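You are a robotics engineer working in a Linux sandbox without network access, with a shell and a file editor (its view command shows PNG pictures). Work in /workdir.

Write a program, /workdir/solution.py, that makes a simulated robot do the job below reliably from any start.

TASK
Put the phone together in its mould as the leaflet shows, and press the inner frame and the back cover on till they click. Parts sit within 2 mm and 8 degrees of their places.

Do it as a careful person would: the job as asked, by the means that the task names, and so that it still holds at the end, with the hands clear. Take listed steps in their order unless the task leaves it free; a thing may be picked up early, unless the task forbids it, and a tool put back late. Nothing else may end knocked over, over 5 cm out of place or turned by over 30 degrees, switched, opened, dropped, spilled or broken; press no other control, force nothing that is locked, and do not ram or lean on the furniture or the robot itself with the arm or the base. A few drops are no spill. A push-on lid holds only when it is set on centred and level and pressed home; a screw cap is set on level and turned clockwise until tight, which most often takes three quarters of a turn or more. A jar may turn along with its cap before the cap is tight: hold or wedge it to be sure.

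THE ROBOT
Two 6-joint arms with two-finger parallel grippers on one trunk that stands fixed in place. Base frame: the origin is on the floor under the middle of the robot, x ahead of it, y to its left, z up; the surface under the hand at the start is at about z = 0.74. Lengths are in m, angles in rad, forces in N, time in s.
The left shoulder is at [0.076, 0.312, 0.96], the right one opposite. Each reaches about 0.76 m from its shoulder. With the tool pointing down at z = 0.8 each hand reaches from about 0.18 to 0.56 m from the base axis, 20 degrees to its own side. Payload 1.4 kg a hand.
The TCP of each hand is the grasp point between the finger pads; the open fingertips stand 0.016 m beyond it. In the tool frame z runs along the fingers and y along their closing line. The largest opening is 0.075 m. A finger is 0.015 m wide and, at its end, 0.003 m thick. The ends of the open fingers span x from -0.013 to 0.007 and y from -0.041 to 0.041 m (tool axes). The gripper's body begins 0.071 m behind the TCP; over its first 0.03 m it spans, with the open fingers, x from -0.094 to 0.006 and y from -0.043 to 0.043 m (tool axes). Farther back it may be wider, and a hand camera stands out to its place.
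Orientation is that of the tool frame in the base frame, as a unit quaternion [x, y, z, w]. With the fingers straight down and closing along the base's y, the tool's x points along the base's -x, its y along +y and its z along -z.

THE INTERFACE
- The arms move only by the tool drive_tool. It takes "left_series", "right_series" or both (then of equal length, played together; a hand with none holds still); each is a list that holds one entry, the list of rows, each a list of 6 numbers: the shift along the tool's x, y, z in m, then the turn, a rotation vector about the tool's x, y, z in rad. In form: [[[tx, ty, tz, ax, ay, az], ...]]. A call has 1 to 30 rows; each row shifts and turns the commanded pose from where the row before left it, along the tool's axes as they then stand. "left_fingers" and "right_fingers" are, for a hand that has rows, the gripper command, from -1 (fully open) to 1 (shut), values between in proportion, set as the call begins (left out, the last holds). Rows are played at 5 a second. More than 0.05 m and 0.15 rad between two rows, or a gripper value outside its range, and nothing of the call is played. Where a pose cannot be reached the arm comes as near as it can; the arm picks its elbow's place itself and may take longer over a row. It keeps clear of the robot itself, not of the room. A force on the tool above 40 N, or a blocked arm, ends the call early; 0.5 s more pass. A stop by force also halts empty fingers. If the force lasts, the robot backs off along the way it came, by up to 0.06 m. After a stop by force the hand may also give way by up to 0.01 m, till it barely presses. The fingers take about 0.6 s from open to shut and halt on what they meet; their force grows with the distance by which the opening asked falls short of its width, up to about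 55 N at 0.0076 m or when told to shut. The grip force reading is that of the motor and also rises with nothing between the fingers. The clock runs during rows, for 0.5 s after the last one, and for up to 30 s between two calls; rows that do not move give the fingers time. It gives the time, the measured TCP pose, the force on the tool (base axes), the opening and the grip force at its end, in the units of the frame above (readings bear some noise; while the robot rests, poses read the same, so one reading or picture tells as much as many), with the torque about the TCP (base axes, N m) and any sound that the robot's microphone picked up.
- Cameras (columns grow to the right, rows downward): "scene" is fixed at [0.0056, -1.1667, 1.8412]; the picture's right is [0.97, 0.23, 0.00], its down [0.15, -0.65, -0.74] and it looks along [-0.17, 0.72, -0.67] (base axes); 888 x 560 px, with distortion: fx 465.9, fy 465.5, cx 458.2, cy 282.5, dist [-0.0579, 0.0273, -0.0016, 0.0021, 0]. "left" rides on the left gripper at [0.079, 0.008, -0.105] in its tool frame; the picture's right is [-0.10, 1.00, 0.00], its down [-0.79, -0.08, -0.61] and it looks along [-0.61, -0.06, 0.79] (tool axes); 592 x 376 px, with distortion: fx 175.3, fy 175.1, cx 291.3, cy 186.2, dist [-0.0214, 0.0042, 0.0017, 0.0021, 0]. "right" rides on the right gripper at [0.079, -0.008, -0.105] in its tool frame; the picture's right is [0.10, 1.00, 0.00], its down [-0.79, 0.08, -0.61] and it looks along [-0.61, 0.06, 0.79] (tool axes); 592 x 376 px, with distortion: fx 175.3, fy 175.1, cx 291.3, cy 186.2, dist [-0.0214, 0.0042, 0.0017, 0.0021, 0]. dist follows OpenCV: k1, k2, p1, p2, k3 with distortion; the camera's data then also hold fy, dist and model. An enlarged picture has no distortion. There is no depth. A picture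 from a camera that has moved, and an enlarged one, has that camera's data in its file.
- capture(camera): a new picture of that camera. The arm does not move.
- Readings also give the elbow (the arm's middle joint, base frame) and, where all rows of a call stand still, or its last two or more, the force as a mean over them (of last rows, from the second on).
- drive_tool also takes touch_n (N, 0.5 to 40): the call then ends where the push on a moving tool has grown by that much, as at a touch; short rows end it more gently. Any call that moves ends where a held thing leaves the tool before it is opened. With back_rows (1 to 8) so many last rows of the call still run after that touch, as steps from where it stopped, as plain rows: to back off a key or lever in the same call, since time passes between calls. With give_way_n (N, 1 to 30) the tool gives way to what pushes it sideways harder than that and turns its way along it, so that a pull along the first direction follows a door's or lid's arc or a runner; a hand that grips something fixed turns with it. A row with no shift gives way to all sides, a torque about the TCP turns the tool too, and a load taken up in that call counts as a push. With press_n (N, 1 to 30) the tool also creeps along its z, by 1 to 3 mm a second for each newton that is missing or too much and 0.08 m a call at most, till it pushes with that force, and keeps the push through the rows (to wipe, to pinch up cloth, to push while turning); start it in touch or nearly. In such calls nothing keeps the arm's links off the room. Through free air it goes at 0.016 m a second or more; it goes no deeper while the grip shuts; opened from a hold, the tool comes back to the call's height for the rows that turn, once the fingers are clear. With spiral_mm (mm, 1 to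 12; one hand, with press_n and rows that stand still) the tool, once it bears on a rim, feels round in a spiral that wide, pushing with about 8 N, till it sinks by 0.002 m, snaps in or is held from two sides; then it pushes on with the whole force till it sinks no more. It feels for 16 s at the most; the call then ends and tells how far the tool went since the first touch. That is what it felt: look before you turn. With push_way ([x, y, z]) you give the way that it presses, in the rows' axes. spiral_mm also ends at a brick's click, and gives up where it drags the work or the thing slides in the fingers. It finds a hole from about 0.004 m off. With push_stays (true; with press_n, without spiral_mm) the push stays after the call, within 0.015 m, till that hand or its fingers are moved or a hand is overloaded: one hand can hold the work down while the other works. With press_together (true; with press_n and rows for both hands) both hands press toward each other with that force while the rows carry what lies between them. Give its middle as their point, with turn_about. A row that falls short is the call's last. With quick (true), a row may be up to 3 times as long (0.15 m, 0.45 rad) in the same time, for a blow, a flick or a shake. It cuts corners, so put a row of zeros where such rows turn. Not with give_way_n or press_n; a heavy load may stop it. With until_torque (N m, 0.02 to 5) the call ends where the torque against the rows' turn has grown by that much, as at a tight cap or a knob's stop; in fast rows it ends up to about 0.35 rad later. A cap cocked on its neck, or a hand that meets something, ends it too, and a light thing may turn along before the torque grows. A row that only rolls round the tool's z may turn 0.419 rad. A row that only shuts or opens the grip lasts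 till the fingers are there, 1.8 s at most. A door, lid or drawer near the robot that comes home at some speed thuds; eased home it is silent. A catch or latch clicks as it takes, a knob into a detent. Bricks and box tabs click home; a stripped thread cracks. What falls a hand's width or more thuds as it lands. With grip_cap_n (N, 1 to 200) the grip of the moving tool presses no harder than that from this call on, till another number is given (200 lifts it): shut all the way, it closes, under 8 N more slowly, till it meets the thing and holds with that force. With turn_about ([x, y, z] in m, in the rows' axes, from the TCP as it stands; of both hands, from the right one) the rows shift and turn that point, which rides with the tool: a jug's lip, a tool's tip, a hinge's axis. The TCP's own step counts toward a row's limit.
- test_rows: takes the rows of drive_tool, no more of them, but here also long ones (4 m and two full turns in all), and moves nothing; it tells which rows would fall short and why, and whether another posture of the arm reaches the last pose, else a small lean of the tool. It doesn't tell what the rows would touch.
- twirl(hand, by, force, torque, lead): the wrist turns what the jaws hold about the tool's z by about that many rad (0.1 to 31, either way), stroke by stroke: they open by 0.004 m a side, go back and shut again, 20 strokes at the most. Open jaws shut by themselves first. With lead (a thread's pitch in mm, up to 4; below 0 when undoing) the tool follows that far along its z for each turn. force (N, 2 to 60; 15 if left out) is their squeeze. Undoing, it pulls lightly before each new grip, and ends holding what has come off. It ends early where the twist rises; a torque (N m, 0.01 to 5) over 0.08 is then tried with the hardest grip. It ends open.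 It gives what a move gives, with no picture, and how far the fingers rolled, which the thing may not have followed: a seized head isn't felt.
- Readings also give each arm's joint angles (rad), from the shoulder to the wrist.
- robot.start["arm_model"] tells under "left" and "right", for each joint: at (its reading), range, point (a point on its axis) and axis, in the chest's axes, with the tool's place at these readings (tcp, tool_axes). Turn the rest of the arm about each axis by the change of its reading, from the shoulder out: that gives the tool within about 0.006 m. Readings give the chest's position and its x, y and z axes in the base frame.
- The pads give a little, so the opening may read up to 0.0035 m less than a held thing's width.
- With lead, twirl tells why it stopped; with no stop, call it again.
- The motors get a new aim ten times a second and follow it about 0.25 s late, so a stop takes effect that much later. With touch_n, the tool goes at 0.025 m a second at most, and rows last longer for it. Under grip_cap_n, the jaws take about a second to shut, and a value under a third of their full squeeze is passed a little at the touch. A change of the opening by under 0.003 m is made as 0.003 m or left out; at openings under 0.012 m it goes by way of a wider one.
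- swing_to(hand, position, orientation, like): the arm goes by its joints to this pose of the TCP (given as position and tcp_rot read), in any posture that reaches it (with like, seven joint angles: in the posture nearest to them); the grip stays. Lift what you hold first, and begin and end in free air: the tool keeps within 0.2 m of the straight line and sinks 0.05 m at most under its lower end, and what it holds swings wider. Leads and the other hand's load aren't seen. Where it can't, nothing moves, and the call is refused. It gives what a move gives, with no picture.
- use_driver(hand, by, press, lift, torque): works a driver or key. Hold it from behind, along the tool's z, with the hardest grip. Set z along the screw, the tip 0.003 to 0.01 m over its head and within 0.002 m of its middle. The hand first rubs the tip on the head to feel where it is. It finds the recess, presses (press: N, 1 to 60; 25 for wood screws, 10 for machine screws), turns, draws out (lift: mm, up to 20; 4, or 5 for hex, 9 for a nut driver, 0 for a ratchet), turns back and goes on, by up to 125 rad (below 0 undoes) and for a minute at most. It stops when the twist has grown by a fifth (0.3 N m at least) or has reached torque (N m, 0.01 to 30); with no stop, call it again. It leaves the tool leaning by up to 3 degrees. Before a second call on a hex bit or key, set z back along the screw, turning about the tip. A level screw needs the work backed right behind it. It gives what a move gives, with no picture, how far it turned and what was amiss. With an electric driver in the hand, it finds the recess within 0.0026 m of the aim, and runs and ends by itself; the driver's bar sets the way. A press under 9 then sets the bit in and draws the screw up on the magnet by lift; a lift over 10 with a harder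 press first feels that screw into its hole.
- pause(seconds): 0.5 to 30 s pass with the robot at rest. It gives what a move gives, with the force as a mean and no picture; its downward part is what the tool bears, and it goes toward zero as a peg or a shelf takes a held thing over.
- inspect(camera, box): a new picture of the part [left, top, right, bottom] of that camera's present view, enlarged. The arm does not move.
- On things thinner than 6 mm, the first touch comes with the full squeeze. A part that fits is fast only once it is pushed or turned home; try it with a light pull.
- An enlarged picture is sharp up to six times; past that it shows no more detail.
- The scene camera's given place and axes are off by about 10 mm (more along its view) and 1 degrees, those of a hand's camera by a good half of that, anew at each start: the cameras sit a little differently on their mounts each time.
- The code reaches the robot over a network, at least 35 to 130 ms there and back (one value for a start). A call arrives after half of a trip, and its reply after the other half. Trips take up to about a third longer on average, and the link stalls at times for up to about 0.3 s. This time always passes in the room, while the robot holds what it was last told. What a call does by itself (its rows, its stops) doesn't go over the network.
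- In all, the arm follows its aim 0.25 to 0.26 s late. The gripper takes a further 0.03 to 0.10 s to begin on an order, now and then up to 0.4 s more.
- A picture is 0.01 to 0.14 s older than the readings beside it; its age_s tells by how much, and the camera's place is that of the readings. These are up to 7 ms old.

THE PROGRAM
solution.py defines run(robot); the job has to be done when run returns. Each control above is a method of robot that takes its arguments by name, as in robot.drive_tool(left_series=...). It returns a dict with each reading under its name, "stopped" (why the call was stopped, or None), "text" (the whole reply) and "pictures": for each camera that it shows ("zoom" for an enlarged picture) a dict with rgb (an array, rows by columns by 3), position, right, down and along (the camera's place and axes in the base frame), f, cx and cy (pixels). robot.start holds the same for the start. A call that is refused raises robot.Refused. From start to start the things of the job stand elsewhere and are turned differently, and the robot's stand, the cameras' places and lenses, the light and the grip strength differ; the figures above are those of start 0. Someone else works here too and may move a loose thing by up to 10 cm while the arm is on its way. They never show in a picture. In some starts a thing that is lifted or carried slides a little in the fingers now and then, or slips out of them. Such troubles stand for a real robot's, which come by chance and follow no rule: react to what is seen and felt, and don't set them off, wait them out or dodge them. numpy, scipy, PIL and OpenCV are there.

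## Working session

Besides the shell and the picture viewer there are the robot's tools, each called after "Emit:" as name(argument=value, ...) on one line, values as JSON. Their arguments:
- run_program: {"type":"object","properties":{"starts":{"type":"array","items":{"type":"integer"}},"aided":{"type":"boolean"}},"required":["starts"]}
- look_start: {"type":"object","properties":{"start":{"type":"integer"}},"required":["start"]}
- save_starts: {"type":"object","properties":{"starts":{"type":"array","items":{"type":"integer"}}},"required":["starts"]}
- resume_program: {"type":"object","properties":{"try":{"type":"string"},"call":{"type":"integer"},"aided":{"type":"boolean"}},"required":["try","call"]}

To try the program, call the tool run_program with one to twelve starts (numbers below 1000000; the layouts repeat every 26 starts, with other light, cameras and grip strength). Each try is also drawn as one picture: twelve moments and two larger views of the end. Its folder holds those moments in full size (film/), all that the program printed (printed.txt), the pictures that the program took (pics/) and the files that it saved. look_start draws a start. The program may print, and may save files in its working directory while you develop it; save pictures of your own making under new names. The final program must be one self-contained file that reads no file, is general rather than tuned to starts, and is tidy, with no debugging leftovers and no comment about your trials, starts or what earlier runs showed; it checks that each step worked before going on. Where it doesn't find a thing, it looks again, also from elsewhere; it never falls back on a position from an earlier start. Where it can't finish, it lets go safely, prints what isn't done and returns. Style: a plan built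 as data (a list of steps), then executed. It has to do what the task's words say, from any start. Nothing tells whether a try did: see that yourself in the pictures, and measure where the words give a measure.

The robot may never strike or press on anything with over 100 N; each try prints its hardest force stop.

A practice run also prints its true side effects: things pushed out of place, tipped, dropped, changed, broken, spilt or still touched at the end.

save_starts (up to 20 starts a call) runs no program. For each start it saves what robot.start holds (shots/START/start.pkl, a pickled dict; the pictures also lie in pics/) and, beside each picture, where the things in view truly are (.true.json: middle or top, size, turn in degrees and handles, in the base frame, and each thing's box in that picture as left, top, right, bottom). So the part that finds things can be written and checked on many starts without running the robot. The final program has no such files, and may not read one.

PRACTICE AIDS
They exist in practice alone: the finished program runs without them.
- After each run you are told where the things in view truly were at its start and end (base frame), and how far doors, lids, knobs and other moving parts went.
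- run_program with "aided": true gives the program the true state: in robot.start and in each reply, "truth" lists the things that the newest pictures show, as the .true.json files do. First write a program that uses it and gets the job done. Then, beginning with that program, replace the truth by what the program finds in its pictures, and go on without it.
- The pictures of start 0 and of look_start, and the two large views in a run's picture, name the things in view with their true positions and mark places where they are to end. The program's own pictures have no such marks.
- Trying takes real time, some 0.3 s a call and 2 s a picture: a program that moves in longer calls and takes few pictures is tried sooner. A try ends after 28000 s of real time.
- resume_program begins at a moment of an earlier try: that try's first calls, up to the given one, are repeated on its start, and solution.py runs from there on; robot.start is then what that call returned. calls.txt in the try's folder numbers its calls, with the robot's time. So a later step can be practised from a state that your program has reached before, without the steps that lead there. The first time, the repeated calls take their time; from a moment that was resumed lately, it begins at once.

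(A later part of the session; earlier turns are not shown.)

```bash
cd /workdir && cat src/50_bench.py
```

```text
# ---------------------------------------------------------------- the bench as the cameras see it

TRANSIT = 21.0    # the height at which the fingertips pass over everything on the mat


def raised(T, height):
    return pose((0, 0, height)) @ T


def at_transit(tool):
    return raised(tool, TRANSIT - carry(tool, (0, 0, TIP))[2])


def levelled(T, z):
    return flat(*T[:2, 3], z, yaw_of(T))


def lies_flat(part, T):
    return np.abs(T[2, :2]) @ part.size[:2] < 1.5


class Bench:
    """Keeps track of the arms, the mould and the parts."""
    SPOTS = [[(0, 0), (-140, 0), (140, 0)], [(-190, -90), (0, -90), (190, -90)], [(190, 90), (0, 90), (-190, 90)]]

    def __init__(self, robot):
        self.robot, self.belief = robot, Belief()
        self.poses = self.belief.poses
        self.belief.put("mat", np.eye(4), np.zeros(6))
        self.mats = self.find_mats()
        self.arms = [Arm(robot, side, self.mats[0]) for side in ("right", "left")]
        self.active, self.mould_known, self.was_low = None, False, False
        self.loose, self.fitted, self.stands = set(), set(), {}
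        # The part in the active hand, how it was taken, its pose in the tool's frame, and how it then looked.
        self.held = self.grip = self.in_hand = self.held_view = None

    @property
    def mould(self):
        return self.poses["mould"]

    def seat(self, part):
        return self.mould @ part.seat

    def over_mould(self, point, margin=0.0):
        return self.mould_known and (np.abs(carry(inv(self.mould), point)[:2]) < (75 + margin, 34 + margin)).all()

    def known_parts(self):
        return {part: self.seat(part) if part in self.fitted else self.poses[part]
                for part in PARTS if part in self.fitted | self.loose}

    def part_solids(self, without=None):
        return [part.solid @ inv(T) for part, T in self.known_parts().items() if part is not without]

    def obstacles(self, without=None):
        return GROUND + list(self.stands.values()) + placed(WALLS + GUIDES, self.mould) + self.part_solids(without)

    # -- taking bearings

    def find_mats(self):
        """Rough work frames from the first pictures, the likeliest first."""
        found = []
        for name, data in self.robot.start["pictures"].items():
            eye = from_axes([data["right"], data["down"], data["along"]], 1000 * np.array(data["position"]))
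            solids = [] if name == "scene" else placed(hand_solids(WIDEST), inv(camera_mount(name)))
            found.append(Sight([Picture(data)], inv(eye), solids).locate(
                MAT_EDGE, MAT_PAINT, np.array([450.0, 0]), 420, 740 - TABLE, np.arange(-np.pi, 0, 3 * DEG), 0.08)[0])
        return [f.T for f in sorted(found, key=lambda f: -f.share)]

    def acquire(self, arm):
        """Finds the mat with this arm's camera, and how that camera sits."""
        known, calibrated = [other.errors.frame() for other in self.arms if other.sighted], False
        for point, frame in itertools.product(((0, 0), (70, -40), (-70, -40), (0, 60)), known + self.mats):
            arm.errors = Errors(arm.chain, frame)
            arm.go(self.viewpoint(arm, point, 150))
            calibrated = calibrated or arm.calibrate()
            arm.fingers(WIDEST)
            eye = inv(arm.tool @ arm.mount)
            sight = Sight([arm.picture(carry(eye, area(-330, 330, -220, 220, MAT)))], eye, arm.solids)
            rough = sight.locate(MAT_EDGE, MAT_PAINT, np.zeros(2), 150, 0, np.arange(-20, 21) * DEG, 0.12)[0].T
            starts = [rough @ pose((x, y, 0)) for x in range(-70, 71, 35) for y in (-35, 0, 35)] + [np.eye(4)]
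            found = max((sight.fit(MAT_EDGE, T, [30, 30, 10, 0.04, 0.04, 0.1], narrowing(25, 0.8), grain=0.5)
                         for T in starts), key=lambda f: f.count)
            if calibrated and found.share > 0.85 and found.count > 150:
                arm.errors, arm.sighted = Errors(arm.chain, levelled(frame @ found.T, frame[2, 3])), True
                self.belief.reset(arm, Errors.DOUBT)
                self.belief.expect(arm, "mat")
                self.belief.learn(arm, "mat", arm.mount @ eye @ found.T, found.doubt)
                return
        raise Trouble("the mat was not found")

    def blinds(self):
        """What hides things from the active camera, in its frame."""
        arm = self.active
        return arm.solids + (placed([hull(self.held.box(0.8))], inv(arm.mount) @ self.in_hand) if self.held else [])

    def shown(self, thing, model, camera=None):
        """What the active camera, where it is or at another pose, would see of a thing's edges."""
        arm, T = self.active, self.poses[thing]
        camera = arm.tool @ arm.mount if camera is None else camera
        eye = camera[:3, 3]
        points = carry(T, model.seen_from(carry(inv(T), eye)))
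        guides = placed(GUIDES, self.mould) if self.mould_known else []
        seen = carry(inv(camera), points)
        return model[arm.in_view(seen) & ~hidden(seen, np.zeros(3), self.blinds())
                     & ~hidden(points, eye, guides, -0.3) & ~hidden(points, eye, self.part_solids(thing), 0.7)]

    def observe(self, sight, thing, model, reach, grain=0.1, share=0.6, shift=0.0):
        """Corrects the belief and the sight by a thing that shows where it is due, or a shift from there, if it does."""
        if len(model.cues) < 12:
            return False
        arm, T = self.active, self.poses[thing]
        doubt = self.belief.expect(arm, thing)
        if shift:
            found = sight.seek(model, T, doubt, reach, grain, shift)
        else:
            found = sight.fit(model, T, doubt, narrowing(reach), grain=grain)
        if found.share < share or found.count < 12:
            return False
        self.belief.learn(arm, thing, arm.mount @ sight.T @ found.T, found.doubt)
        sight.T = inv(arm.tool @ arm.mount)
        return True

    def sight(self, points, details):
        """Pictures of some points together, and of further sets of points enlarged."""
        arm = self.active
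        if len(points) < 25:
            raise Trouble("the camera has nothing to take its bearings from")
        eye = inv(arm.tool @ arm.mount)
        return Sight([arm.picture(carry(eye, p), 6) for p in (points, *details)], eye, self.blinds())

    def bearings_by_mould(self, details):
        model = self.shown("mould", MOULD)
        sight = self.sight(carry(self.mould, model.corners[:, 0]), details)
        if not self.observe(sight, "mould", model, 2, share=0.55, shift=2):
            self.mould_known = False
            raise Trouble("the mould is not where it was")
        self.observe(sight, "mould", self.shown("mould", CHASSIS), 0.7, share=0.5)
        self.observe(sight, "mat", self.shown("mat", MAT_EDGE), 1, 0.5, 0.7)
        return sight

    def bearings_by_mat(self, details, target):
        """Fits all that lies on the mat as one, and then each thing by itself."""
        marks = [("mat", MAT_EDGE, 0.5)] + [("mould", MOULD, 0.25)] * self.mould_known
        marks += [(part, part.edges.thinned(20 + int(sum(part.size) / 2)), 0.35) for part in PARTS if part in self.loose]
        whole = join(self.shown(thing, model).moved(self.poses[thing]) for thing, model, _ in marks)
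        sight = self.sight(whole.corners[:, 0], details)
        if not self.observe(sight, "mat", whole, 2, 0.6, 0.45, shift=1):
            raise Trouble("the mat was not made out")
        for thing, model, grain in marks + [("mat", RULER, 0.25)]:
            if thing in self.loose:
                self.belief.blur(thing, (0.1, 0.1, 0, 0, 0, 0.002))
            if thing is not target:
                self.observe(sight, thing, self.shown(thing, model), 1.2, grain, 0.65)
        return sight

    def look(self, *details, target=None, reach=3.0):
        """Takes the active hand's bearings, and those of a part that lies within reach of its pose."""
        arm = self.active
        self.belief.blur(arm, arm.errors.drift(arm.q))
        middle = self.poses[target][:3, 3] if target else arm.tip
        by_mould = self.over_mould(middle, 17) and arm.tip[2] < 80
        if target:
            details = [carry(self.poses[target], target.box(reach + 2))]
        if self.mould_known:
            low = by_mould and arm.tip[2] < TRANSIT - 6
            self.belief.blur("mould", np.array([1, 1, 0, 0, 0, 0.007]) * (0.3 if low or self.was_low else 0.05))
            self.was_low = low
        sight = self.bearings_by_mould(details) if by_mould else self.bearings_by_mat(details, target)
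        if target:
            model = self.shown(target, target.marks if self.over_mould(middle) else target.edges)
            if not self.observe(sight, target, model, 1, 0.15, 0.75, reach / 3):
                self.belief.blur(target, (2, 2, 0, 0, 0, 0.06 if target.symmetry else 0))
                if not self.observe(sight, target, model, 1, 0.15, 0.55, reach / 3):
                    self.loose.discard(target)
                    self.fitted.discard(target)
                    raise Trouble(f"the {target.name} is not where it was")
        sight.solids = arm.solids
        return sight

    def suppose(self, part, T, shift, height, tilt, turn):
        """Starts afresh on a part's pose, with these doubts."""
        self.belief.put(part, T, [shift, shift, height, tilt, tilt, turn if part.symmetry else 0])

    # -- getting about

    def use(self, arm):
        if arm is not self.active:
            self.park()
            self.active = arm
        if not arm.sighted:
            self.acquire(arm)
        return arm

    def park(self):
        arm, self.active = self.active, None
        if arm:
            if arm.sighted:
                self.rise(arm, 70)
            rest = arm.chain.solve(pose((250, np.sign(arm.chain.points[0, 1]) * 440, 970)) @ DOWN)
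            arm.follow(arm.path(arm.q, rest, 40))

    def rise(self, arm, height):
        """Straight up, till the fingertips are at least at this height."""
        if arm.tip[2] < height - 3:
            first = [raised(arm.tool, k) for k in (1.5, 4, 8) if arm.tip[2] + k < min(height - 2, 18)]
            arm.go(*map(arm.within_reach, first + [raised(arm.tool, height - arm.tip[2])]), step=15)

    def travel(self, goal):
        """Up, across and down to a tool pose."""
        arm = self.active
        tip = carry(goal, (0, 0, TIP))
        if np.linalg.norm(tip[:2] - arm.tip[:2]) > 6 or np.linalg.norm(twist(inv(goal) @ arm.tool)[3:]) > 0.1:
            self.rise(arm, TRANSIT)
            arm.go(arm.within_reach(raised(goal, max(TRANSIT - tip[2], 0))))
            if tip[2] >= TRANSIT - 3:
                return
        arm.go(goal, step=7)

    def viewpoint(self, arm, point, height):
        """A tool pose with the fingertips at about this height from which the camera has a clear view of a point."""
        axis = carry(inv(arm.errors.frame()), arm.chain.points[0])[:2]
        out = np.array(point[:2]) - axis
        distance = np.clip(np.linalg.norm(out) - 0.38 * (height + 121) + 79, 200, 420)
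        tilt = max(np.arctan2(np.linalg.norm(out) - distance + 79, height + 121) - 21 * DEG, 0)
        above = flat(*(axis + unit(out) * distance), height + TIP, np.arctan2(out[1], out[0]))
        return arm.within_reach(above @ pose(turn=(0, -0.8 * tilt, 0)) @ DOWN)

    def nearest_arm(self, point):
        frame = next((arm.errors.frame() for arm in self.arms if arm.sighted), self.mats[0])
        return min(self.arms, key=lambda arm: np.linalg.norm((carry(frame, (*point[:2], 0)) - arm.chain.points[0])[:2])
                   - 40 * (arm is self.active))

    # -- finding things

    def survey(self, x, y):
        """A sight of the bench round a point, with that point. It also finds the mould, if that is wanted and there."""
        arm = self.active if self.held else self.use(self.nearest_arm((x, y)))
        self.travel(self.viewpoint(arm, (x, y), 150))
        if not self.held:
            arm.fingers(WIDEST)
        sight = self.look(*[area(x, x + 115 * a, y, y + 125 * b, PEDESTAL, 2) for a, b in CORNERS])
        if not self.mould_known:
            self.spot_mould(sight, np.array([x, y], float))
        return sight, np.array([x, y], float)

    def spot_mould(self, sight, middle):
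        fits, doubt = [], [10, 10, 1, 0.005, 0.005, 0.1]
        rough = sight.locate(PLATE, PLATE_PAINT, middle, 170, 0, np.arange(-np.pi / 2, np.pi / 2, 2 * DEG), 0.3)[0].T
        for T in (rough, rough @ flat(0, 0, 0, np.pi)):
            T = sight.fit(MOULD, T, doubt, narrowing(5, 0.8)).T
            fits.append(sight.fit(MOULD + CHASSIS, T, doubt, (0.7, 0.5, 0.4)))
        if "mould" in self.poses:
            best = max(fits, key=lambda f: np.cos(yaw_of(f.T) - yaw_of(self.mould)))
        else:
            best = max(fits, key=lambda f: f.count)
        if best.count > 150:
            self.belief.put("mould", levelled(best.T, 0), [3, 3, 0, 0, 0, 0.02])
            self.mould_known = self.observe(sight, "mould", self.shown("mould", MOULD), 2, 0.2, shift=1)

    def find_mould(self):
        for spot in ((0, 0), (-90, -30), (90, -30), (0, 70), (0, -90)):
            if not self.mould_known:
                self.survey(*spot)
        if not self.mould_known:
            raise Trouble("the mould was not found")

    def candidates(self, part, surveys, turn, height):
        """Where the part may lie, the likeliest first. Its turn and height may be off from those on its stand by so much."""
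        model, found = part.edges, []
        scale = np.clip(30 / model.radius, 0.5, 1.8)
        step, turn = 1.5 / scale / model.radius, min(turn, np.pi / part.symmetry) if part.symmetry else 0
        yaws = yaw_of(self.mould) + np.arange(-turn, turn + step / 2, step)
        paint = part.paint + [(BLUE, ring(part.size[0] + 7, part.size[1] + 7, 0))]
        for (sight, middle), corner in itertools.product(surveys, CORNERS):
            found += [(sight, f) for f in sight.locate(model, paint, middle + 60 * np.array(corner), 62, PEDESTAL, yaws, scale)]
        others = [T[:2, 3] for other, T in self.known_parts().items() if other is not part]
        found = [(sight, f) for sight, f in found if all(np.linalg.norm(f.T[:2, 3] - other) > 5 for other in others)]
        fits = []
        for sight, rough in sorted(found, key=lambda pair: -pair[1].share)[:8]:
            ray = rough.T[:3, :3].T @ unit(sight.eye - rough.T[:3, 3])
            along = np.r_[ray * height / ray[2], 0, 0, 0]
            doubt = covariance([1.2, 1.2, 0.1, 0.005, 0.005, 0.05 if part.symmetry else 1e-4]) + np.outer(along, along)
            fine = sight.seek(model, rough.T, doubt, 1)
            if all(np.linalg.norm(fine.T[:2, 3] - f.T[:2, 3]) > 3 for f in fits):
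                fits.append(Fit(fine.T, (rough.share + fine.share) / 2))
        return sorted(fits, key=lambda f: -f.share)

    def take_stock(self):
        """Finds the mould, and the parts that lie on their stands."""
        surveys = [self.survey(*spot) for spot in self.SPOTS[0]]
        self.find_mould()
        for part in sorted(PARTS, key=lambda part: -np.prod(part.size)):
            found = self.candidates(part, surveys, 12 * DEG, 0.3)
            if found and found[0].share > 0.6:
                self.suppose(part, levelled(found[0].T, PEDESTAL), 1, 0, 0, 0.03)
                self.stands[part] = block(0, 0, *np.multiply(part.size[:2], 0.75), MAT - PEDESTAL, 0) @ inv(self.poses[part])
                self.loose.add(part)

    def find(self, part):
        """Looks for a part that may lie anyhow: first round where it was last, then all over the mat."""
        last, barren = [[self.poses[part][:2, 3]]] if part in self.poses else [], []
        for spots in last + self.SPOTS:
            surveys = [self.survey(*spot) for spot in spots]
            self.find_mould()
            for found in self.candidates(part, surveys, np.pi, 6)[:2]:
                if found.share > 0.45 and all(np.linalg.norm(found.T[:2, 3] - spot) > 4 for spot in barren):
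                    barren.append(found.T[:2, 3])
                    if self.confirm(part, found.T):
                        return
        raise Trouble(f"the {part.name} was not found")

    def confirm(self, part, T):
        """Whether a close look bears out that the part lies near T; if so, it is taken to lie where it was seen."""
        self.suppose(part, T, 2.5, 5, 0.08, 0.05)
        try:
            T = self.examine(part, 4)
        except Trouble:
            return False
        level = min((TABLE, MAT, PEDESTAL, 0), key=lambda z: abs(z - T[2, 3]))
        if abs(level - T[2, 3]) < 1.4 and lies_flat(part, T):
            self.suppose(part, levelled(T, level), 1, 0, 0, 0.02)
        self.loose.add(part)
        return True

    def examine(self, part, reach):
        """Measures a part from two sides."""
        middle = self.poses[part][:3, 3]
        if not self.active or np.linalg.norm(self.active.tip[:2] - middle[:2]) > max(part.size) / 2 + 8:
            self.travel(self.viewpoint(self.use(self.nearest_arm(middle)), middle, TRANSIT + 10))
        arm = self.active
        self.rise(arm, TRANSIT)
        arm.fingers(WIDEST)
        first = unit(self.look(target=part, reach=reach).eye - middle)

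        def worth(T):
            count = len(self.shown(part, part.marks.thinned(30), T @ arm.mount).cues)
            ray = unit((T @ arm.mount)[:3, 3] - middle)
            return count * ray[2] * min(np.linalg.norm(ray - first), 0.45) * (arm.room(T) > 0.03)
        ways = [(70 * np.cos(a), 70 * np.sin(a), 0) for a in np.arange(0, 360, 30) * DEG]
        self.travel(max((pose(way) @ arm.tool for way in ways), key=worth))
        self.look(target=part, reach=reach / 2)
        return self.poses[part]
```

```bash
cd /workdir && cat src/60_job.py
```

```text
# ---------------------------------------------------------------- handling the parts

@dataclass
class Grip:
    """In a part's frame: spot, level between the fingertips with y across the jaws, and the tool's pose there."""
    spot: np.ndarray
    tool: np.ndarray
    width: float
    depth: float
    cost: float
    arm: Arm = None


def leaning(pitch, roll=0.0, width=0.0):
    """A tool pose over the origin that leans forward and aside, with the higher fingertip level with it."""
    return (pose((8 * np.sin(pitch), 0, FRONT * np.sin(pitch) - width / 2 * abs(np.sin(roll))), (roll, 0, 0))
            @ pose(turn=(0, -pitch, 0)) @ pose((0, 0, TIP)) @ DOWN)


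def lean_cost(degrees):
    return 0.06 * degrees + 0.004 * degrees ** 2


def grips(part):
    """All ways of taking a part, each with how awkward it is."""
    for (rank, (x, y, *size, low, top)), quarter in itertools.product(enumerate(part.holds), range(4)):
        length, width = size[quarter % 2], size[1 - quarter % 2]
        if width > WIDEST - 4.5 or rank and quarter % 2 == 0:
            continue
        for pitch, roll in itertools.product(range(0, 37, 3), (0, -2, 2, -4, 4) if width > 50 else (0,)):
            lean = leaning(pitch * DEG, roll * DEG, width)
            for share in np.linspace(-0.4, 0.4, 9):
                spot = flat(x, y, low, quarter * np.pi / 2) @ pose((share * length, 0, 0))
                cost = lean_cost(pitch) + 0.5 * abs(roll) + 6 * abs(share) + (width > 69) + 4 * rank
                yield Grip(spot, spot @ lean, width, top - low, cost)


class Hands(Bench):
    """Carries out the steps. Each goes on from wherever an earlier attempt at it has left things."""
    SPARE = 4.0    # the least by which the fingers open wider than a part that they go for

    # -- choosing a grip

    def lying(self, part):
        """The pose of a loose part, without a tilt that is too slight to be sure of."""
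        T = self.poses[part]
        return levelled(T, T[2, 3]) if lies_flat(part, T) else T

    def lift_at_part(self, part, grip, spare, solids):
        points = finger_points(grip.width, min(grip.width + spare, WIDEST))
        return lift_over(carry(self.lying(part) @ grip.tool, points), solids, 0.5, 0.35)

    def lift_at_seat(self, part, tool, width, spare, solids):
        """How far above its seat the fingers can open round a part. tool: their pose in the part's frame."""
        points = finger_points(width, min(width + spare, WIDEST))
        return max(lift_over(carry(self.seat(part) @ tool, points), solids, 0.6, 0.6), part.hover)

    def choose_grip(self, part):
        options, solids = [], self.obstacles(part)
        for grip in grips(part):
            lift = self.lift_at_part(part, grip, self.SPARE, solids)
            if grip.depth - lift > 0.7:
                grip.spot, grip.tool = raised(grip.spot, lift), raised(grip.tool, lift)
                grip.cost += 4 * lift + self.lift_at_seat(part, grip.tool, grip.width, 2.5, solids)
                options.append(grip)
        best = Grip(None, None, 0, 0, np.inf)
        for grip, arm in itertools.product(sorted(options, key=lambda grip: grip.cost), self.arms):
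            cost = grip.cost + 0.3 * (arm is not self.active)
            for T, weight in ((self.lying(part), 0.6), (self.seat(part), 1)):
                if cost + 2 < best.cost:
                    cost += weight * arm.strain(raised(T @ grip.tool, 12))
                else:
                    cost = np.inf
            if cost < best.cost:
                best = replace(grip, cost=cost, arm=arm)
        if not best.arm:
            self.loose.remove(part)
            raise Trouble(f"there is no way to take the {part.name}")
        return best

    # -- taking and putting

    def home_in(self, aim, points, tolerance, look):
        """Hops till a look bears out that points lie within tolerance of where they belong. aim() gives
        the pose that is wanted for their frame, and how that frame rides with the tool."""
        arm = self.active

        def miss():
            goal, riding = aim()
            return (np.abs(carry(inv(goal) @ arm.tool @ riding, points) - points) / tolerance).max()

        def wanted(height):
            goal, riding = aim()
            return raised(goal, height) @ inv(riding)
        arm.go(wanted(8), step=7)
        arm.hop(wanted(4))
        look()
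        for count in range(48):
            arm.hop(wanted(0))
            limit = 1 + count / 70
            if miss() < limit or count % 10 == 9:
                look()
                if miss() < 1.25 * limit:
                    return
        raise Trouble("the hand did not come to rest where it should")

    def pick(self, part):
        grip, solids = self.choose_grip(part), self.obstacles(part)
        arm, tips = self.use(grip.arm), inv(grip.tool) @ grip.spot
        self.travel(at_transit(self.lying(part) @ grip.tool))
        spare = next((s for s in (20, 14, 10, 7) if self.lift_at_part(part, grip, s + 3, solids) < 0.1), self.SPARE)
        arm.fingers(min(grip.width + spare, WIDEST))
        self.look(target=part, reach=5)
        self.home_in(lambda: (self.lying(part) @ grip.spot, tips), area(-3, 3, -grip.width / 2, grip.width / 2, 0, 2),
                     (1.1 + grip.width / 50, 0.8 + grip.width / 100, 0.5), lambda: self.look(target=part))
        T = self.lying(part)
        self.loose.remove(part)
        arm.grip()
        if abs(arm.opening + 1 - grip.width) > 1.5:
            raise Trouble(f"the fingers did not shut on the {part.name}")
        self.suppose(part, T, 1, *((0.05, 0.01) if lies_flat(part, T) else (0.5, 0.08)), 0.04)
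        sight = self.look(target=part)
        self.held, self.grip, self.in_hand = part, grip, inv(arm.tool) @ self.poses[part]
        self.held_view = self.view_of_held(sight).T

    def view_of_held(self, sight):
        """How the held part seems to have slid and turned about the fingertips."""
        tips = pose((0, 0, TIP))
        model, T = self.held.marks.moved(inv(tips) @ self.in_hand), self.active.tool @ tips
        found = sight.seek(model, T, [1.2, 0.05, 1.2, 0.002, 0.03, 0.002], 0.8)
        return replace(found, T=inv(T) @ found.T)

    def see_held(self):
        """Takes bearings, and keeps track of the part in the fingers."""
        tips = pose((0, 0, TIP))
        sight = self.look(carry(self.active.tool @ self.in_hand, self.held.box(4)))
        found = self.view_of_held(sight)
        if found.share < 0.45 or not self.holding():
            raise Trouble(f"the {self.held.name} has slipped")
        change = found.T @ inv(self.held_view)
        doubt = 2 * found.doubt + covariance([0.1, 0.1, 0.1, 0.005, 0.005, 0.005])
        if twist(change) @ np.linalg.solve(doubt, twist(change)) > 16:
            self.in_hand = tips @ change @ inv(tips) @ self.in_hand
            self.held_view = self.view_of_held(sight).T

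    def holding(self):
        return abs(self.active.opening + 1 - self.grip.width) < 2

    def place(self, part):
        arm, width = self.active, self.grip.width
        self.travel(at_transit(self.seat(part) @ inv(self.in_hand)))
        self.see_held()

        def lift(spare=2.5):
            return self.lift_at_seat(part, inv(self.in_hand), width, spare, self.obstacles(part))
        self.home_in(lambda: (raised(self.seat(part), lift() + 0.3), self.in_hand), part.box()[:4],
                     (0.8, 0.8, 1.3) if part.proud else (0.45, 0.45, 1.0), self.see_held)
        self.let_go(next((spare for spare in (8, 5) if lift(spare + 2) <= lift()), 2))
        self.fitted.add(part)
        for arm in self.arms:
            arm.clicks = 0

    def let_go(self, spare):
        self.poses[self.held], self.held = self.active.tool @ self.in_hand, None
        self.active.fingers(min(np.ceil(self.grip.width + spare), WIDEST))

    def put_back(self):
        """Sets the held part down where it was taken."""
        arm, tool = self.active, self.poses[self.held] @ inv(self.in_hand)
        self.travel(at_transit(tool))
        arm.go(raised(tool, 6), step=7)
        arm.hop(raised(tool, 1))
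        self.let_go(8)

    # -- seeing parts home

    def offset(self, part):
        """Measures a part in the mould: its pose relative to its seat."""
        self.suppose(part, raised(self.seat(part), part.proud), 1, 1,
                     min(2 / min(part.size[:2]), 0.15), min(1 / max(part.size), 0.06))
        T = self.examine(part, 3)
        return inv(self.seat(part)) @ T

    def bear_on(self, part, point, opening, forces, least_pitch):
        """Sets the fingertips on a point in the frame of a part's seat, and pushes with forces given in that frame."""
        options, guides = [], placed(GUIDES, self.mould)
        for arm, quarter, pitch in itertools.product(self.arms, range(0, 4, 2 if opening else 1), range(least_pitch, 34, 3)):
            tool = flat(*point, quarter * np.pi / 2) @ pose((FRONT - 8 * np.sin(pitch * DEG), 0, 0)) @ leaning(pitch * DEG)
            T = self.seat(part) @ tool
            cost = lean_cost(pitch) + arm.strain(raised(T, 12)) + 0.3 * (arm is not self.active)
            options.append((cost + 5 * lift_over(carry(T, finger_points(opening, opening)), guides, 0.8, 0.5), arm, tool))
        _, arm, tool = min(options, key=lambda option: option[0])
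        self.use(arm)
        self.travel(at_transit(self.seat(part) @ tool))
        arm.fingers(opening)
        self.look()
        touch = inv(tool) @ pose(point)
        self.home_in(lambda: (self.seat(part) @ pose(np.add(point, (0, 0, 1.5))), touch),
                     area(0, 0, -opening / 2, opening / 2, 0, 2), (1, 0.8, 1.5), self.look)
        arm.go(raised(self.seat(part) @ tool, -1), step=1.5, free=False)
        arm.push(carry(self.seat(part), point), np.array(forces) @ self.mould[:3, :3].T)
        self.rise(arm, TRANSIT)

    def coax(self, part, offset):
        """With the shut fingers on its top, slides a part that rests on a rib toward its seat."""
        x, y, *_, top = part.holds[-1]
        way = -unit(offset[:2, 3])
        self.bear_on(part, carry(offset, (x, y, top)), 0, [(0, 0, -5), (*(4.5 * way), -6), (0, 0, -7)], 9)

    def secure(self, part):
        """Makes sure that a part that was let go over its place lies in it."""
        for attempt in range(3):
            offset, corners = self.offset(part), part.box()[:4]
            moved = carry(offset, corners) - corners - (0, 0, part.proud)
            aside, above = np.abs(moved[:, :2]).max(), moved[:, 2].max()
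            if max(aside, above) < 1.1 + 0.2 * attempt:
                return
            if aside > 5 or attempt == 2:
                break
            self.coax(part, offset)
        self.fitted.remove(part)
        self.loose.add(part)
        raise Trouble(f"the {part.name} does not lie in its place")

    # -- the steps

    def lay(self, part):
        self.find_mould()
        if part not in self.known_parts() and part is not self.held:
            self.find(part)
            if np.abs(carry(inv(self.seat(part)) @ self.poses[part], part.box()) - part.box()).max() < 4:
                self.loose.remove(part)
                self.fitted.add(part)
        if part in self.loose:
            self.pick(part)
        if part is self.held:
            self.place(part)
        self.secure(part)

    def check(self, *parts):
        """Looks once more at parts that lie in the mould, and sees to those that no longer seem to be in place."""
        self.find_mould()
        middle = self.mould[:3, 3]
        self.travel(self.viewpoint(self.use(self.nearest_arm(middle)), middle, 60))
        self.active.fingers(WIDEST)
        sight = self.look(*[carry(self.mould, area(x - 27, x + 27, -32, 32, RIB_TOP, 2)) for x in (-48, 0, 50)])
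        for part in parts:
            found = sight.seek(part.marks, self.seat(part), [0.8, 0.8, 0.05, 0.005, 0.005, 0.02 if part.symmetry else 1e-4], 0.8)
            if part not in self.fitted or found.share < 0.55 or np.abs((found.T - self.seat(part))[:2, 3]).max() > 1.2:
                self.lay(part)

    def press(self, part, opening):
        """Presses a part on in its middle, with the fingers so far apart."""
        self.find_mould()
        if not any(arm.clicks for arm in self.arms):
            self.bear_on(part, (0, 0, part.size[2] + part.proud), opening, [(0, 0, -force) for force in (16, 24, 30, 34, 37)], 0)
        if not any(arm.clicks for arm in self.arms):
            raise Trouble(f"the {part.name} has not clicked")

    def recover(self, attempt):
        """Gets the active hand clear after trouble. It keeps a part that is still in its grip, but not for long."""
        arm = self.active
        if not arm or not arm.sighted:
            return
        if self.held and not self.holding():
            self.let_go(self.SPARE)
        if not self.held and arm.tip[2] < TRANSIT - 3 and arm.opening > 3:
            arm.fingers(min(arm.opening + 4, WIDEST))
        self.rise(arm, TRANSIT)
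        if self.held and attempt % 3 == 2:
            self.put_back()
            self.rise(arm, TRANSIT)


# ---------------------------------------------------------------- the job

@dataclass
class Step:
    text: str
    action: object
    arguments: tuple = ()


PLAN = [
    Step("find the mould and the parts", Hands.take_stock),
    *[Step(f"lay the {part.name} in", Hands.lay, (part,)) for part in INNER_PARTS],
    Step("check the inner parts", Hands.check, tuple(INNER_PARTS)),
    Step("lay the inner frame on", Hands.lay, (FRAME,)),
    Step("press the inner frame on", Hands.press, (FRAME, 63.5)),
    Step("lay the back cover on", Hands.lay, (COVER,)),
    Step("press the back cover on", Hands.press, (COVER, 0)),
]
ATTEMPTS = 9


def succeeds(robot, action, *arguments):
    try:
        action(*arguments)
    except (Trouble, robot.Refused, np.linalg.LinAlgError) as trouble:
        print("Trouble:", trouble)
        return False
    return True


def carry_out(robot, hands, step):
    for attempt in range(ATTEMPTS):
        if succeeds(robot, step.action, hands, *step.arguments):
            return True
        succeeds(robot, hands.recover, attempt)
    return False


def run(robot):
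    hands, left = Hands(robot), list(PLAN)
    for arm in hands.arms:
        hands.active = arm
        succeeds(robot, hands.park)
    while left and carry_out(robot, hands, left[0]):
        left.pop(0)
    if hands.held and not succeeds(robot, hands.put_back):
        succeeds(robot, hands.let_go, 8)
    succeeds(robot, hands.park)
    print("Not done: " + "; ".join(step.text for step in left) if left else "The phone is put together.")
```

```bash
cd /workdir && cat src/10_edges.py
```

```text
# ---------------------------------------------------------------- edge models

# How the colour changes on leaving a shape, as weights of red, green and blue.
# ANY takes any change, and STROKE is the middle of a thin white line.
DARK, BRIGHT, WARM, COOL, RED, GREEN, ANY, STROKE = range(8)
CUES = np.array([[1, 1, 1], [-1, -1, -1], [-1.8, 0, 1.5], [1.8, 0, -1.5], [-1.5, 1.5, 1], [1, -2, 1.5], [0, 0, 0],
                 [3, 2, 0]], np.float32) / 3


@dataclass
class Edges:
    """Samples along outlines. Each has three corners of its cross-section, of which the
    outermost as seen from the camera makes the edge."""
    corners: np.ndarray
    normals: np.ndarray
    tangents: np.ndarray
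    cues: np.ndarray

    def __add__(self, other):
        return Edges(*(np.concatenate(pair) for pair in zip(vars(self).values(), vars(other).values())))

    def __getitem__(self, keep):
        return Edges(*(column[keep] for column in vars(self).values()))

    @property
    def radius(self):
        return np.linalg.norm(self.corners[:, 0, :2], axis=1).max()

    def thinned(self, count):
        return self[np.unique(np.linspace(0, len(self.cues) - 1, count).astype(int))]

    def moved(self, T):
        return Edges(carry(T, self.corners), self.normals @ T[:3, :3].T, self.tangents @ T[:3, :3].T, self.cues)

    def seen_from(self, eye):
        outward = np.einsum("nkc,nc->nk", unit(self.corners - eye), self.normals)
        return self.corners[np.arange(len(outward)), outward.argmax(1)]


def edges(points, normals, section, cue):
    """section: (outward offset, height) of the corners of the outline's cross-section."""
    section = np.array((list(section) * 3)[:3], float)
    normals = np.c_[normals, np.zeros(len(normals))]
    corners = np.c_[points, np.zeros(len(points))][:, None] + normals[:, None] * section[None, :, :1]
    corners[..., 2] = section[:, 1]
    return Edges(corners, normals, np.cross(normals, (0, 0, 1)), np.full(len(points), cue))


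def line(a, b, normal, section, cue, step=1.5):
    count = max(2, int(np.hypot(b[0] - a[0], b[1] - a[1]) / step) + 1)
    return edges(np.linspace(a, b, count), np.tile(normal, (count, 1)), section, cue)


def rect(x, y, w, h, section, cue, trim=0.8, step=1.5, sides="NSEW", hole=False):
    found = []
    for side in sides:
        n = np.array({"N": (0, 1), "S": (0, -1), "E": (1, 0), "W": (-1, 0)}[side], float)
        middle = np.array([x, y]) + n * (w / 2, h / 2)
        half = np.abs(n[::-1]) * (w / 2 - trim, h / 2 - trim)
        found.append(line(middle - half, middle + half, -n if hole else n, section, cue, step))
    return join(found)


def patch(x0, x1, y0, y1, section, cue, trim=0.8, step=1.2, sides="NSEW"):
    return rect((x0 + x1) / 2, (y0 + y1) / 2, x1 - x0, y1 - y0, section, cue, trim, step, sides)


def disc(x, y, diameter, section, cue, count=20):
    a = np.arange(count) * 2 * np.pi / count
    normals = np.c_[np.cos(a), np.sin(a)]
    return edges((x, y) + normals * diameter / 2, normals, section, cue)


def ridge(a, b, normal, count):
    """A dark edge in space from a to b, without its very ends."""
    points = np.linspace(a, b, count + 2)[1:-1]
    tangent = unit(np.subtract(b, a))
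    normal = unit(normal - tangent * (tangent @ normal))
    return Edges(np.stack([points] * 3, 1), np.tile(normal, (count, 1)), np.tile(tangent, (count, 1)),
                 np.full(count, DARK))


def join(items):
    items = list(items)
    return sum(items[1:], items[0])


def area(x0, x1, y0, y1, z, count=4):
    return np.array([(x, y, z) for x in np.linspace(x0, x1, count) for y in np.linspace(y0, y1, count)])


def ring(w, h, z, count=5):
    points = area(-w / 2, w / 2, -h / 2, h / 2, z, count)
    return points[np.isclose(np.abs(points[:, :2]), (w / 2, h / 2)).any(1)]


def block(x, y, w, h, z0, z1):
    """A box as half-spaces: rows (n, d) with n . p + d <= 0 inside."""
    return np.array([[1, 0, 0, -x - w / 2], [-1, 0, 0, x - w / 2], [0, 1, 0, -y - h / 2],
                     [0, -1, 0, y - h / 2], [0, 0, 1, -z1], [0, 0, -1, z0]], float)


def hull(points):
    return np.unique(ConvexHull(points).equations.round(6), axis=0)


def placed(solids, T):
    back = inv(T)
    return [solid @ back for solid in solids]


def lift_over(points, blocks, beside, above):
    """How far the points have to rise to clear upright blocks by these margins."""
    blocks = np.array(blocks)
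    outside = blocks[..., :3] @ points.T + blocks[..., 3:]
    return np.where(outside[:, :4].max(1) < beside, above - outside[:, 4], 0).max()


def hidden(points, eye, solids, margin=0.3):
    """Which points have one of the convex solids between them and the eye."""
    rays = eye - points
    blocked = np.zeros(len(points), bool)
    for solid in solids:
        height = points @ solid[:, :3].T + solid[:, 3] - margin
        rate = rays @ solid[:, :3].T
        t = -height / np.where(np.abs(rate) < 1e-9, 1e-9, rate)
        enter = np.where(rate < 0, t, 0).max(1).clip(0)
        leave = np.where(rate >= 0, t, 1).min(1)
        blocked |= enter < leave
    return blocked


# ---------------------------------------------------------------- fitting models to pictures

def likeness(rgb, colour):
    """From 0 to 1, how well pixels go with a colour, allowing for shade and colour cast."""
    total, due = rgb.sum(-1) + 40, sum(colour) + 40
    tint = ((rgb + 13) / total[..., None] - (np.array(colour) + 13) / due) / 0.13
    return np.exp(-0.5 * ((tint ** 2).sum(-1) + (np.log(total / due) / 0.7) ** 2)).astype(np.float32)


class Picture:
    """A picture without distortion; points are given in the camera's frame."""

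    def __init__(self, data):
        self.f, self.centre = data["f"], np.array([data["cx"], data["cy"]])
        self.rgb = np.asarray(data["rgb"], np.float32)
        self.size = np.array(self.rgb.shape[1::-1])

    def project(self, points):
        return self.centre + self.f * points[..., :2] / np.maximum(points[..., 2:], 1e-3)

    def shows(self, points, border=0.0):
        uv = self.project(points)
        return (points[..., 2] > 20) & (uv >= border).all(-1) & (uv <= self.size - 1 - border).all(-1)

    def sample(self, uv, blur=0.0):
        rgb = cv2.GaussianBlur(self.rgb, (0, 0), blur) if blur else self.rgb
        flat_uv = uv.reshape(len(uv), -1, 2).astype(np.float32)
        colours = cv2.remap(rgb, flat_uv, None, cv2.INTER_LINEAR, borderMode=cv2.BORDER_REPLICATE)
        return colours.reshape(uv.shape[:-1] + (3,))


class Probe:
    """The colour steps across a model's edges in one picture, within reach (mm) of where they are due."""
    STEP = 0.5

    def __init__(self, picture, points, model, T, reach):
        seen = carry(T, points)
        uv = picture.project(seen)
        along = unit(picture.project(carry(T, points + 0.1 * model.tangents)) - uv)
        across = along[:, ::-1] * (1, -1)
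        outward = picture.project(carry(T, points + 0.1 * model.normals)) - uv
        across *= np.sign((outward * across).sum(1, keepdims=True))
        self.scale = picture.f / seen[:, 2]
        towards = (np.c_[across, -(across * seen[:, :2]).sum(1) / seen[:, 2]] * self.scale[:, None]) @ T[:3, :3]
        # How far (px) each sample moves across its edge with a shift or turn of the model in its own frame.
        self.slopes = np.c_[towards, np.cross(points, towards)]
        self.reach = np.maximum(reach * self.scale, 1.5)
        count = int(np.ceil((min(self.reach.max(), 120) + 3) / self.STEP))
        self.offsets = np.arange(-count, count + 1) * self.STEP
        spots = uv[:, None] + self.offsets[:, None] * across[:, None]
        colours = sum(picture.sample(spots + k * along[:, None]) for k in (-2, -1, 0, 1, 2)) / 5
        change = gaussian_filter1d(colours, 1.3, axis=1, order=1, mode="nearest") / self.STEP
        self.rise = np.where(model.cues[:, None] == ANY, np.sqrt((change ** 2).mean(2)),
                             np.einsum("nkc,nc->nk", change, CUES[model.cues]))
        strokes = model.cues == STROKE
        self.rise[strokes] = -gaussian_filter1d(self.rise[strokes], 1.3, axis=1, order=1, mode="nearest") / self.STEP
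        self.contrast = self.rise / (gaussian_filter1d(colours.mean(2), 4, axis=1, mode="nearest") + 15)
        self.contrast[((spots < 1) | (spots > picture.size - 2)).any(2)] = 0

    def matches(self):
        """For each sample the offset (px) of the best step, and whether there is a clear one."""
        rows = np.arange(len(self.scale))
        peak = np.zeros_like(self.rise, bool)
        peak[:, 1:-1] = (self.rise[:, 1:-1] > self.rise[:, :-2]) & (self.rise[:, 1:-1] >= self.rise[:, 2:])
        away = np.abs(self.offsets) / self.reach[:, None]
        worth = np.where(peak & (away <= 1), np.minimum(self.contrast, 0.25) * (1 - 0.5 * away), 0)
        best = worth.argmax(1).clip(1, len(self.offsets) - 2)
        before, at, after = (self.rise[rows, best + k] for k in (-1, 0, 1))
        fine = np.clip((before - after) / np.minimum(2 * (before - 2 * at + after), -1e-6), -0.5, 0.5)
        return self.offsets[best] + fine * self.STEP, (worth[rows, best] > 0.02) & (at > 1.5)

    def support(self, moves):
        """For each of a cloud of small moves of the model (rows of twists), how well its samples then lie on steps."""
        shifts = moves @ self.slopes.T / self.STEP
        width = 2 * int(np.median(shifts.std(0)) / 5 + 1) + 1
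        worth = np.minimum(self.contrast / 0.08, 1).clip(0).astype(np.float32)
        worth = cv2.blur(cv2.dilate(worth, np.ones((1, width), np.uint8)), (width, 1))
        worth -= worth.mean(1, keepdims=True)
        columns = np.rint(shifts + len(self.offsets) // 2).astype(int).clip(0, len(self.offsets) - 1)
        return worth[np.arange(len(self.scale)), columns].sum(1)


@dataclass
class Fit:
    """A pose, the share and the count of edge samples that bear it out, and its covariance."""
    T: np.ndarray
    share: float = 0.0
    count: int = 0
    doubt: np.ndarray = None


def covariance(doubt):
    return np.diag(np.square(doubt)) if np.ndim(doubt) == 1 else doubt


def narrowing(reach, least=0.45):
    """The reaches for a fit that begins with this one."""
    return [*np.geomspace(max(reach, 0.8), least, int(np.log(max(reach, 0.8) / least) / 0.45) + 2), least]


@dataclass
class Sight:
    """Pictures from one place. T takes the frame in which models are posed to the camera's frame;
    solids, in the camera's frame, may hide them."""
    pictures: list
    T: np.ndarray
    solids: list

    @property
    def eye(self):
        return inv(self.T)[:3, 3]

    def probes(self, model, T, reach):
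        T = self.T @ T
        points = model.seen_from(inv(T)[:3, 3])
        free = ~hidden(carry(T, points), np.zeros(3), self.solids)
        made = []
        for picture in sorted(self.pictures, key=lambda p: -p.f):
            inside = free & picture.shows(carry(T, points), 4)
            if inside.any():
                made.append(Probe(picture, points[inside], model[inside], T, reach))
                free &= ~inside
        return made

    def search(self, model, T, doubt):
        """Tries poses within the doubt of T at random, and closes in on one in which many of the model's edges are met."""
        doubt, move = 1.5 * covariance(doubt), np.zeros(6)
        spread = np.sqrt(np.diag(doubt))
        found = self.probes(model.thinned(250), T, 3 * (spread[:3].max() + spread[3:].max() * model.radius))
        for count in (4000, 2000, 1200, 800, 800) if found else ():
            moves = DICE.multivariate_normal(move, doubt, count, check_valid="ignore")
            best = moves[np.argsort(sum(p.support(moves) for p in found))[-30:]]
            move, doubt = best[-8:].mean(0), 1.3 * np.cov(best.T)
        return T @ pose(move[:3], move[3:])

    def seek(self, model, T, doubt, reach, grain=0.1, shift=0.0):
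        """The best of a few fits that begin with a search, which goes farther than the doubt by a shift in the model's plane."""
        wider = covariance(doubt) + covariance([shift, shift, 0, 0, 0, 0])
        return max((self.fit(model, self.search(model, T, wider), doubt, narrowing(reach), T, grain) for _ in range(3)),
                   key=lambda found: found.count)

    def fit(self, model, T, doubt, reaches=(1.2, 0.7, 0.4), prior=None, grain=0.1):
        """Refines the pose T of a model. doubt: how far it may lie from the prior pose (T if none is given),
        along and about the model's axes. grain (mm): how little a single sample is to be trusted."""
        prior, doubt = T if prior is None else prior, covariance(doubt)
        stiffness = np.linalg.inv(doubt)
        for reach in reaches:
            found = self.probes(model, T, reach)
            if not found:
                return Fit(prior, doubt=doubt)
            offsets, clear = (np.concatenate(x) for x in zip(*(p.matches() for p in found)))
            slopes = np.concatenate([p.slopes for p in found])
            scale = np.concatenate([p.scale for p in found])
            noise = np.hypot(0.3, grain * scale)
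            strayed, move = twist(inv(prior) @ T), np.zeros(6)
            for width in (reach, reach / 2, reach / 3, reach / 4, reach / 4):
                miss = (offsets - slopes @ move) / np.maximum(width * scale, 0.5)
                weights = clear / (1 + miss ** 2) ** 2 / noise ** 2 / 4
                normal = slopes.T @ (slopes * weights[:, None]) + stiffness
                move = np.linalg.solve(normal, slopes.T @ (weights * offsets) - stiffness @ strayed)
            T = T @ pose(move[:3], move[3:])
        met = clear & (np.abs(offsets - slopes @ move) < np.maximum(0.2 * scale, 0.7))
        return Fit(T, met.mean(), int(met.sum()), np.linalg.inv(normal))

    def top_view(self, middle, half, z, scale):
        """A square of the plane at height z as seen from above, and where in it something is seen."""
        steps = np.arange(-half, half + 1) / scale
        x, y = np.meshgrid(middle[0] + steps, middle[1] + steps)
        points = carry(self.T, np.dstack([x, y, np.full_like(x, z)]))
        view, seen = np.zeros(x.shape + (3,), np.float32), np.zeros(x.shape, bool)
        for picture in sorted(self.pictures, key=lambda p: p.f):
            inside = picture.shows(points, 1)
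            if inside.any():
                blur = max(0.4 * picture.f / np.median(points[inside, 2]) / scale, 0.3)
                view[inside] = picture.sample(picture.project(points), blur)[inside]
                seen |= inside
        coarse = points[::4, ::4]
        blocked = hidden(coarse.reshape(-1, 3), np.zeros(3), self.solids, 1.5).reshape(coarse.shape[:2])
        seen &= ~np.kron(blocked, np.ones((4, 4), bool))[:len(x), :len(x)]
        return view, cv2.erode(seen.astype(np.uint8), np.ones((5, 5), np.uint8))

    def locate(self, model, paint, middle, reach, z, yaws, scale):
        """The few level poses at height z, within reach of middle, in which a model's edges and its paint (pairs of
        a colour and points) are best met, the best first. scale (px/mm) sets how nearly they have to be met."""
        model, eye = model.thinned(70), self.eye
        level = z + model.corners[..., 2].mean()
        inner, margin = int(reach * scale), int((model.radius + 8) * scale) + 1
        view, seen = self.top_view(middle, inner + margin, level, scale)
        size = 2 * inner + 1
        light = cv2.GaussianBlur(view.mean(2), (0, 0), 2.5) + 15
        slope = [cv2.Sobel(view, -1, *d) * (seen / light / 8)[..., None] for d in ((1, 0), (0, 1))]
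        painted = [likeness(view, colour) * seen / len(points) / len(paint) for colour, points in paint]

        @functools.lru_cache(None)
        def steps(cue, way):
            c, s = np.cos(way * np.pi / 12), np.sin(way * np.pi / 12)
            across, along = c * slope[0] + s * slope[1], c * slope[1] - s * slope[0]
            if cue == ANY:
                step = np.sqrt((across ** 2).mean(2)) - np.sqrt((along ** 2).mean(2))
            else:
                step = across @ CUES[cue] - np.abs(along @ CUES[cue])
            met = cv2.dilate((step / (step.clip(0) + 0.04)).clip(0).astype(np.float32), np.ones((2, 2), np.uint8))
            return (met - 0.5 * cv2.blur(met, (13, 13))) / len(model.cues)

        def window(layer, point):
            ray = point - eye
            spot = (eye + ray * (level - eye[2]) / ray[2])[:2] - middle
            u, v = np.rint(spot * scale + margin + 0.25).astype(int).clip(0, 2 * margin)
            return layer[v:v + size, u:u + size]

        scores = []
        for yaw in yaws:
            T = flat(*middle, z, yaw)
            posed = model.moved(T)
            ways = np.rint(np.arctan2(posed.normals[:, 1], posed.normals[:, 0]) * 12 / np.pi).astype(int) % 24
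            scores.append(sum(window(steps(*kind), p) for p, *kind in zip(posed.seen_from(eye), posed.cues, ways))
                          + sum(window(layer, p) for layer, (_, ps) in zip(painted, paint) for p in carry(T, ps)))
        best, turns, found = np.max(scores, 0).astype(np.float32) / 2, np.argmax(scores, 0), []
        for _ in range(3):
            _, top, _, (u, v) = cv2.minMaxLoc(best)
            found.append(Fit(flat(*(middle + (np.array([u, v]) - inner) / scale), z, yaws[turns[v, u]]), top))
            cv2.circle(best, (u, v), int(model.radius * scale / 2) + 2, 0, -1)
        return found
```

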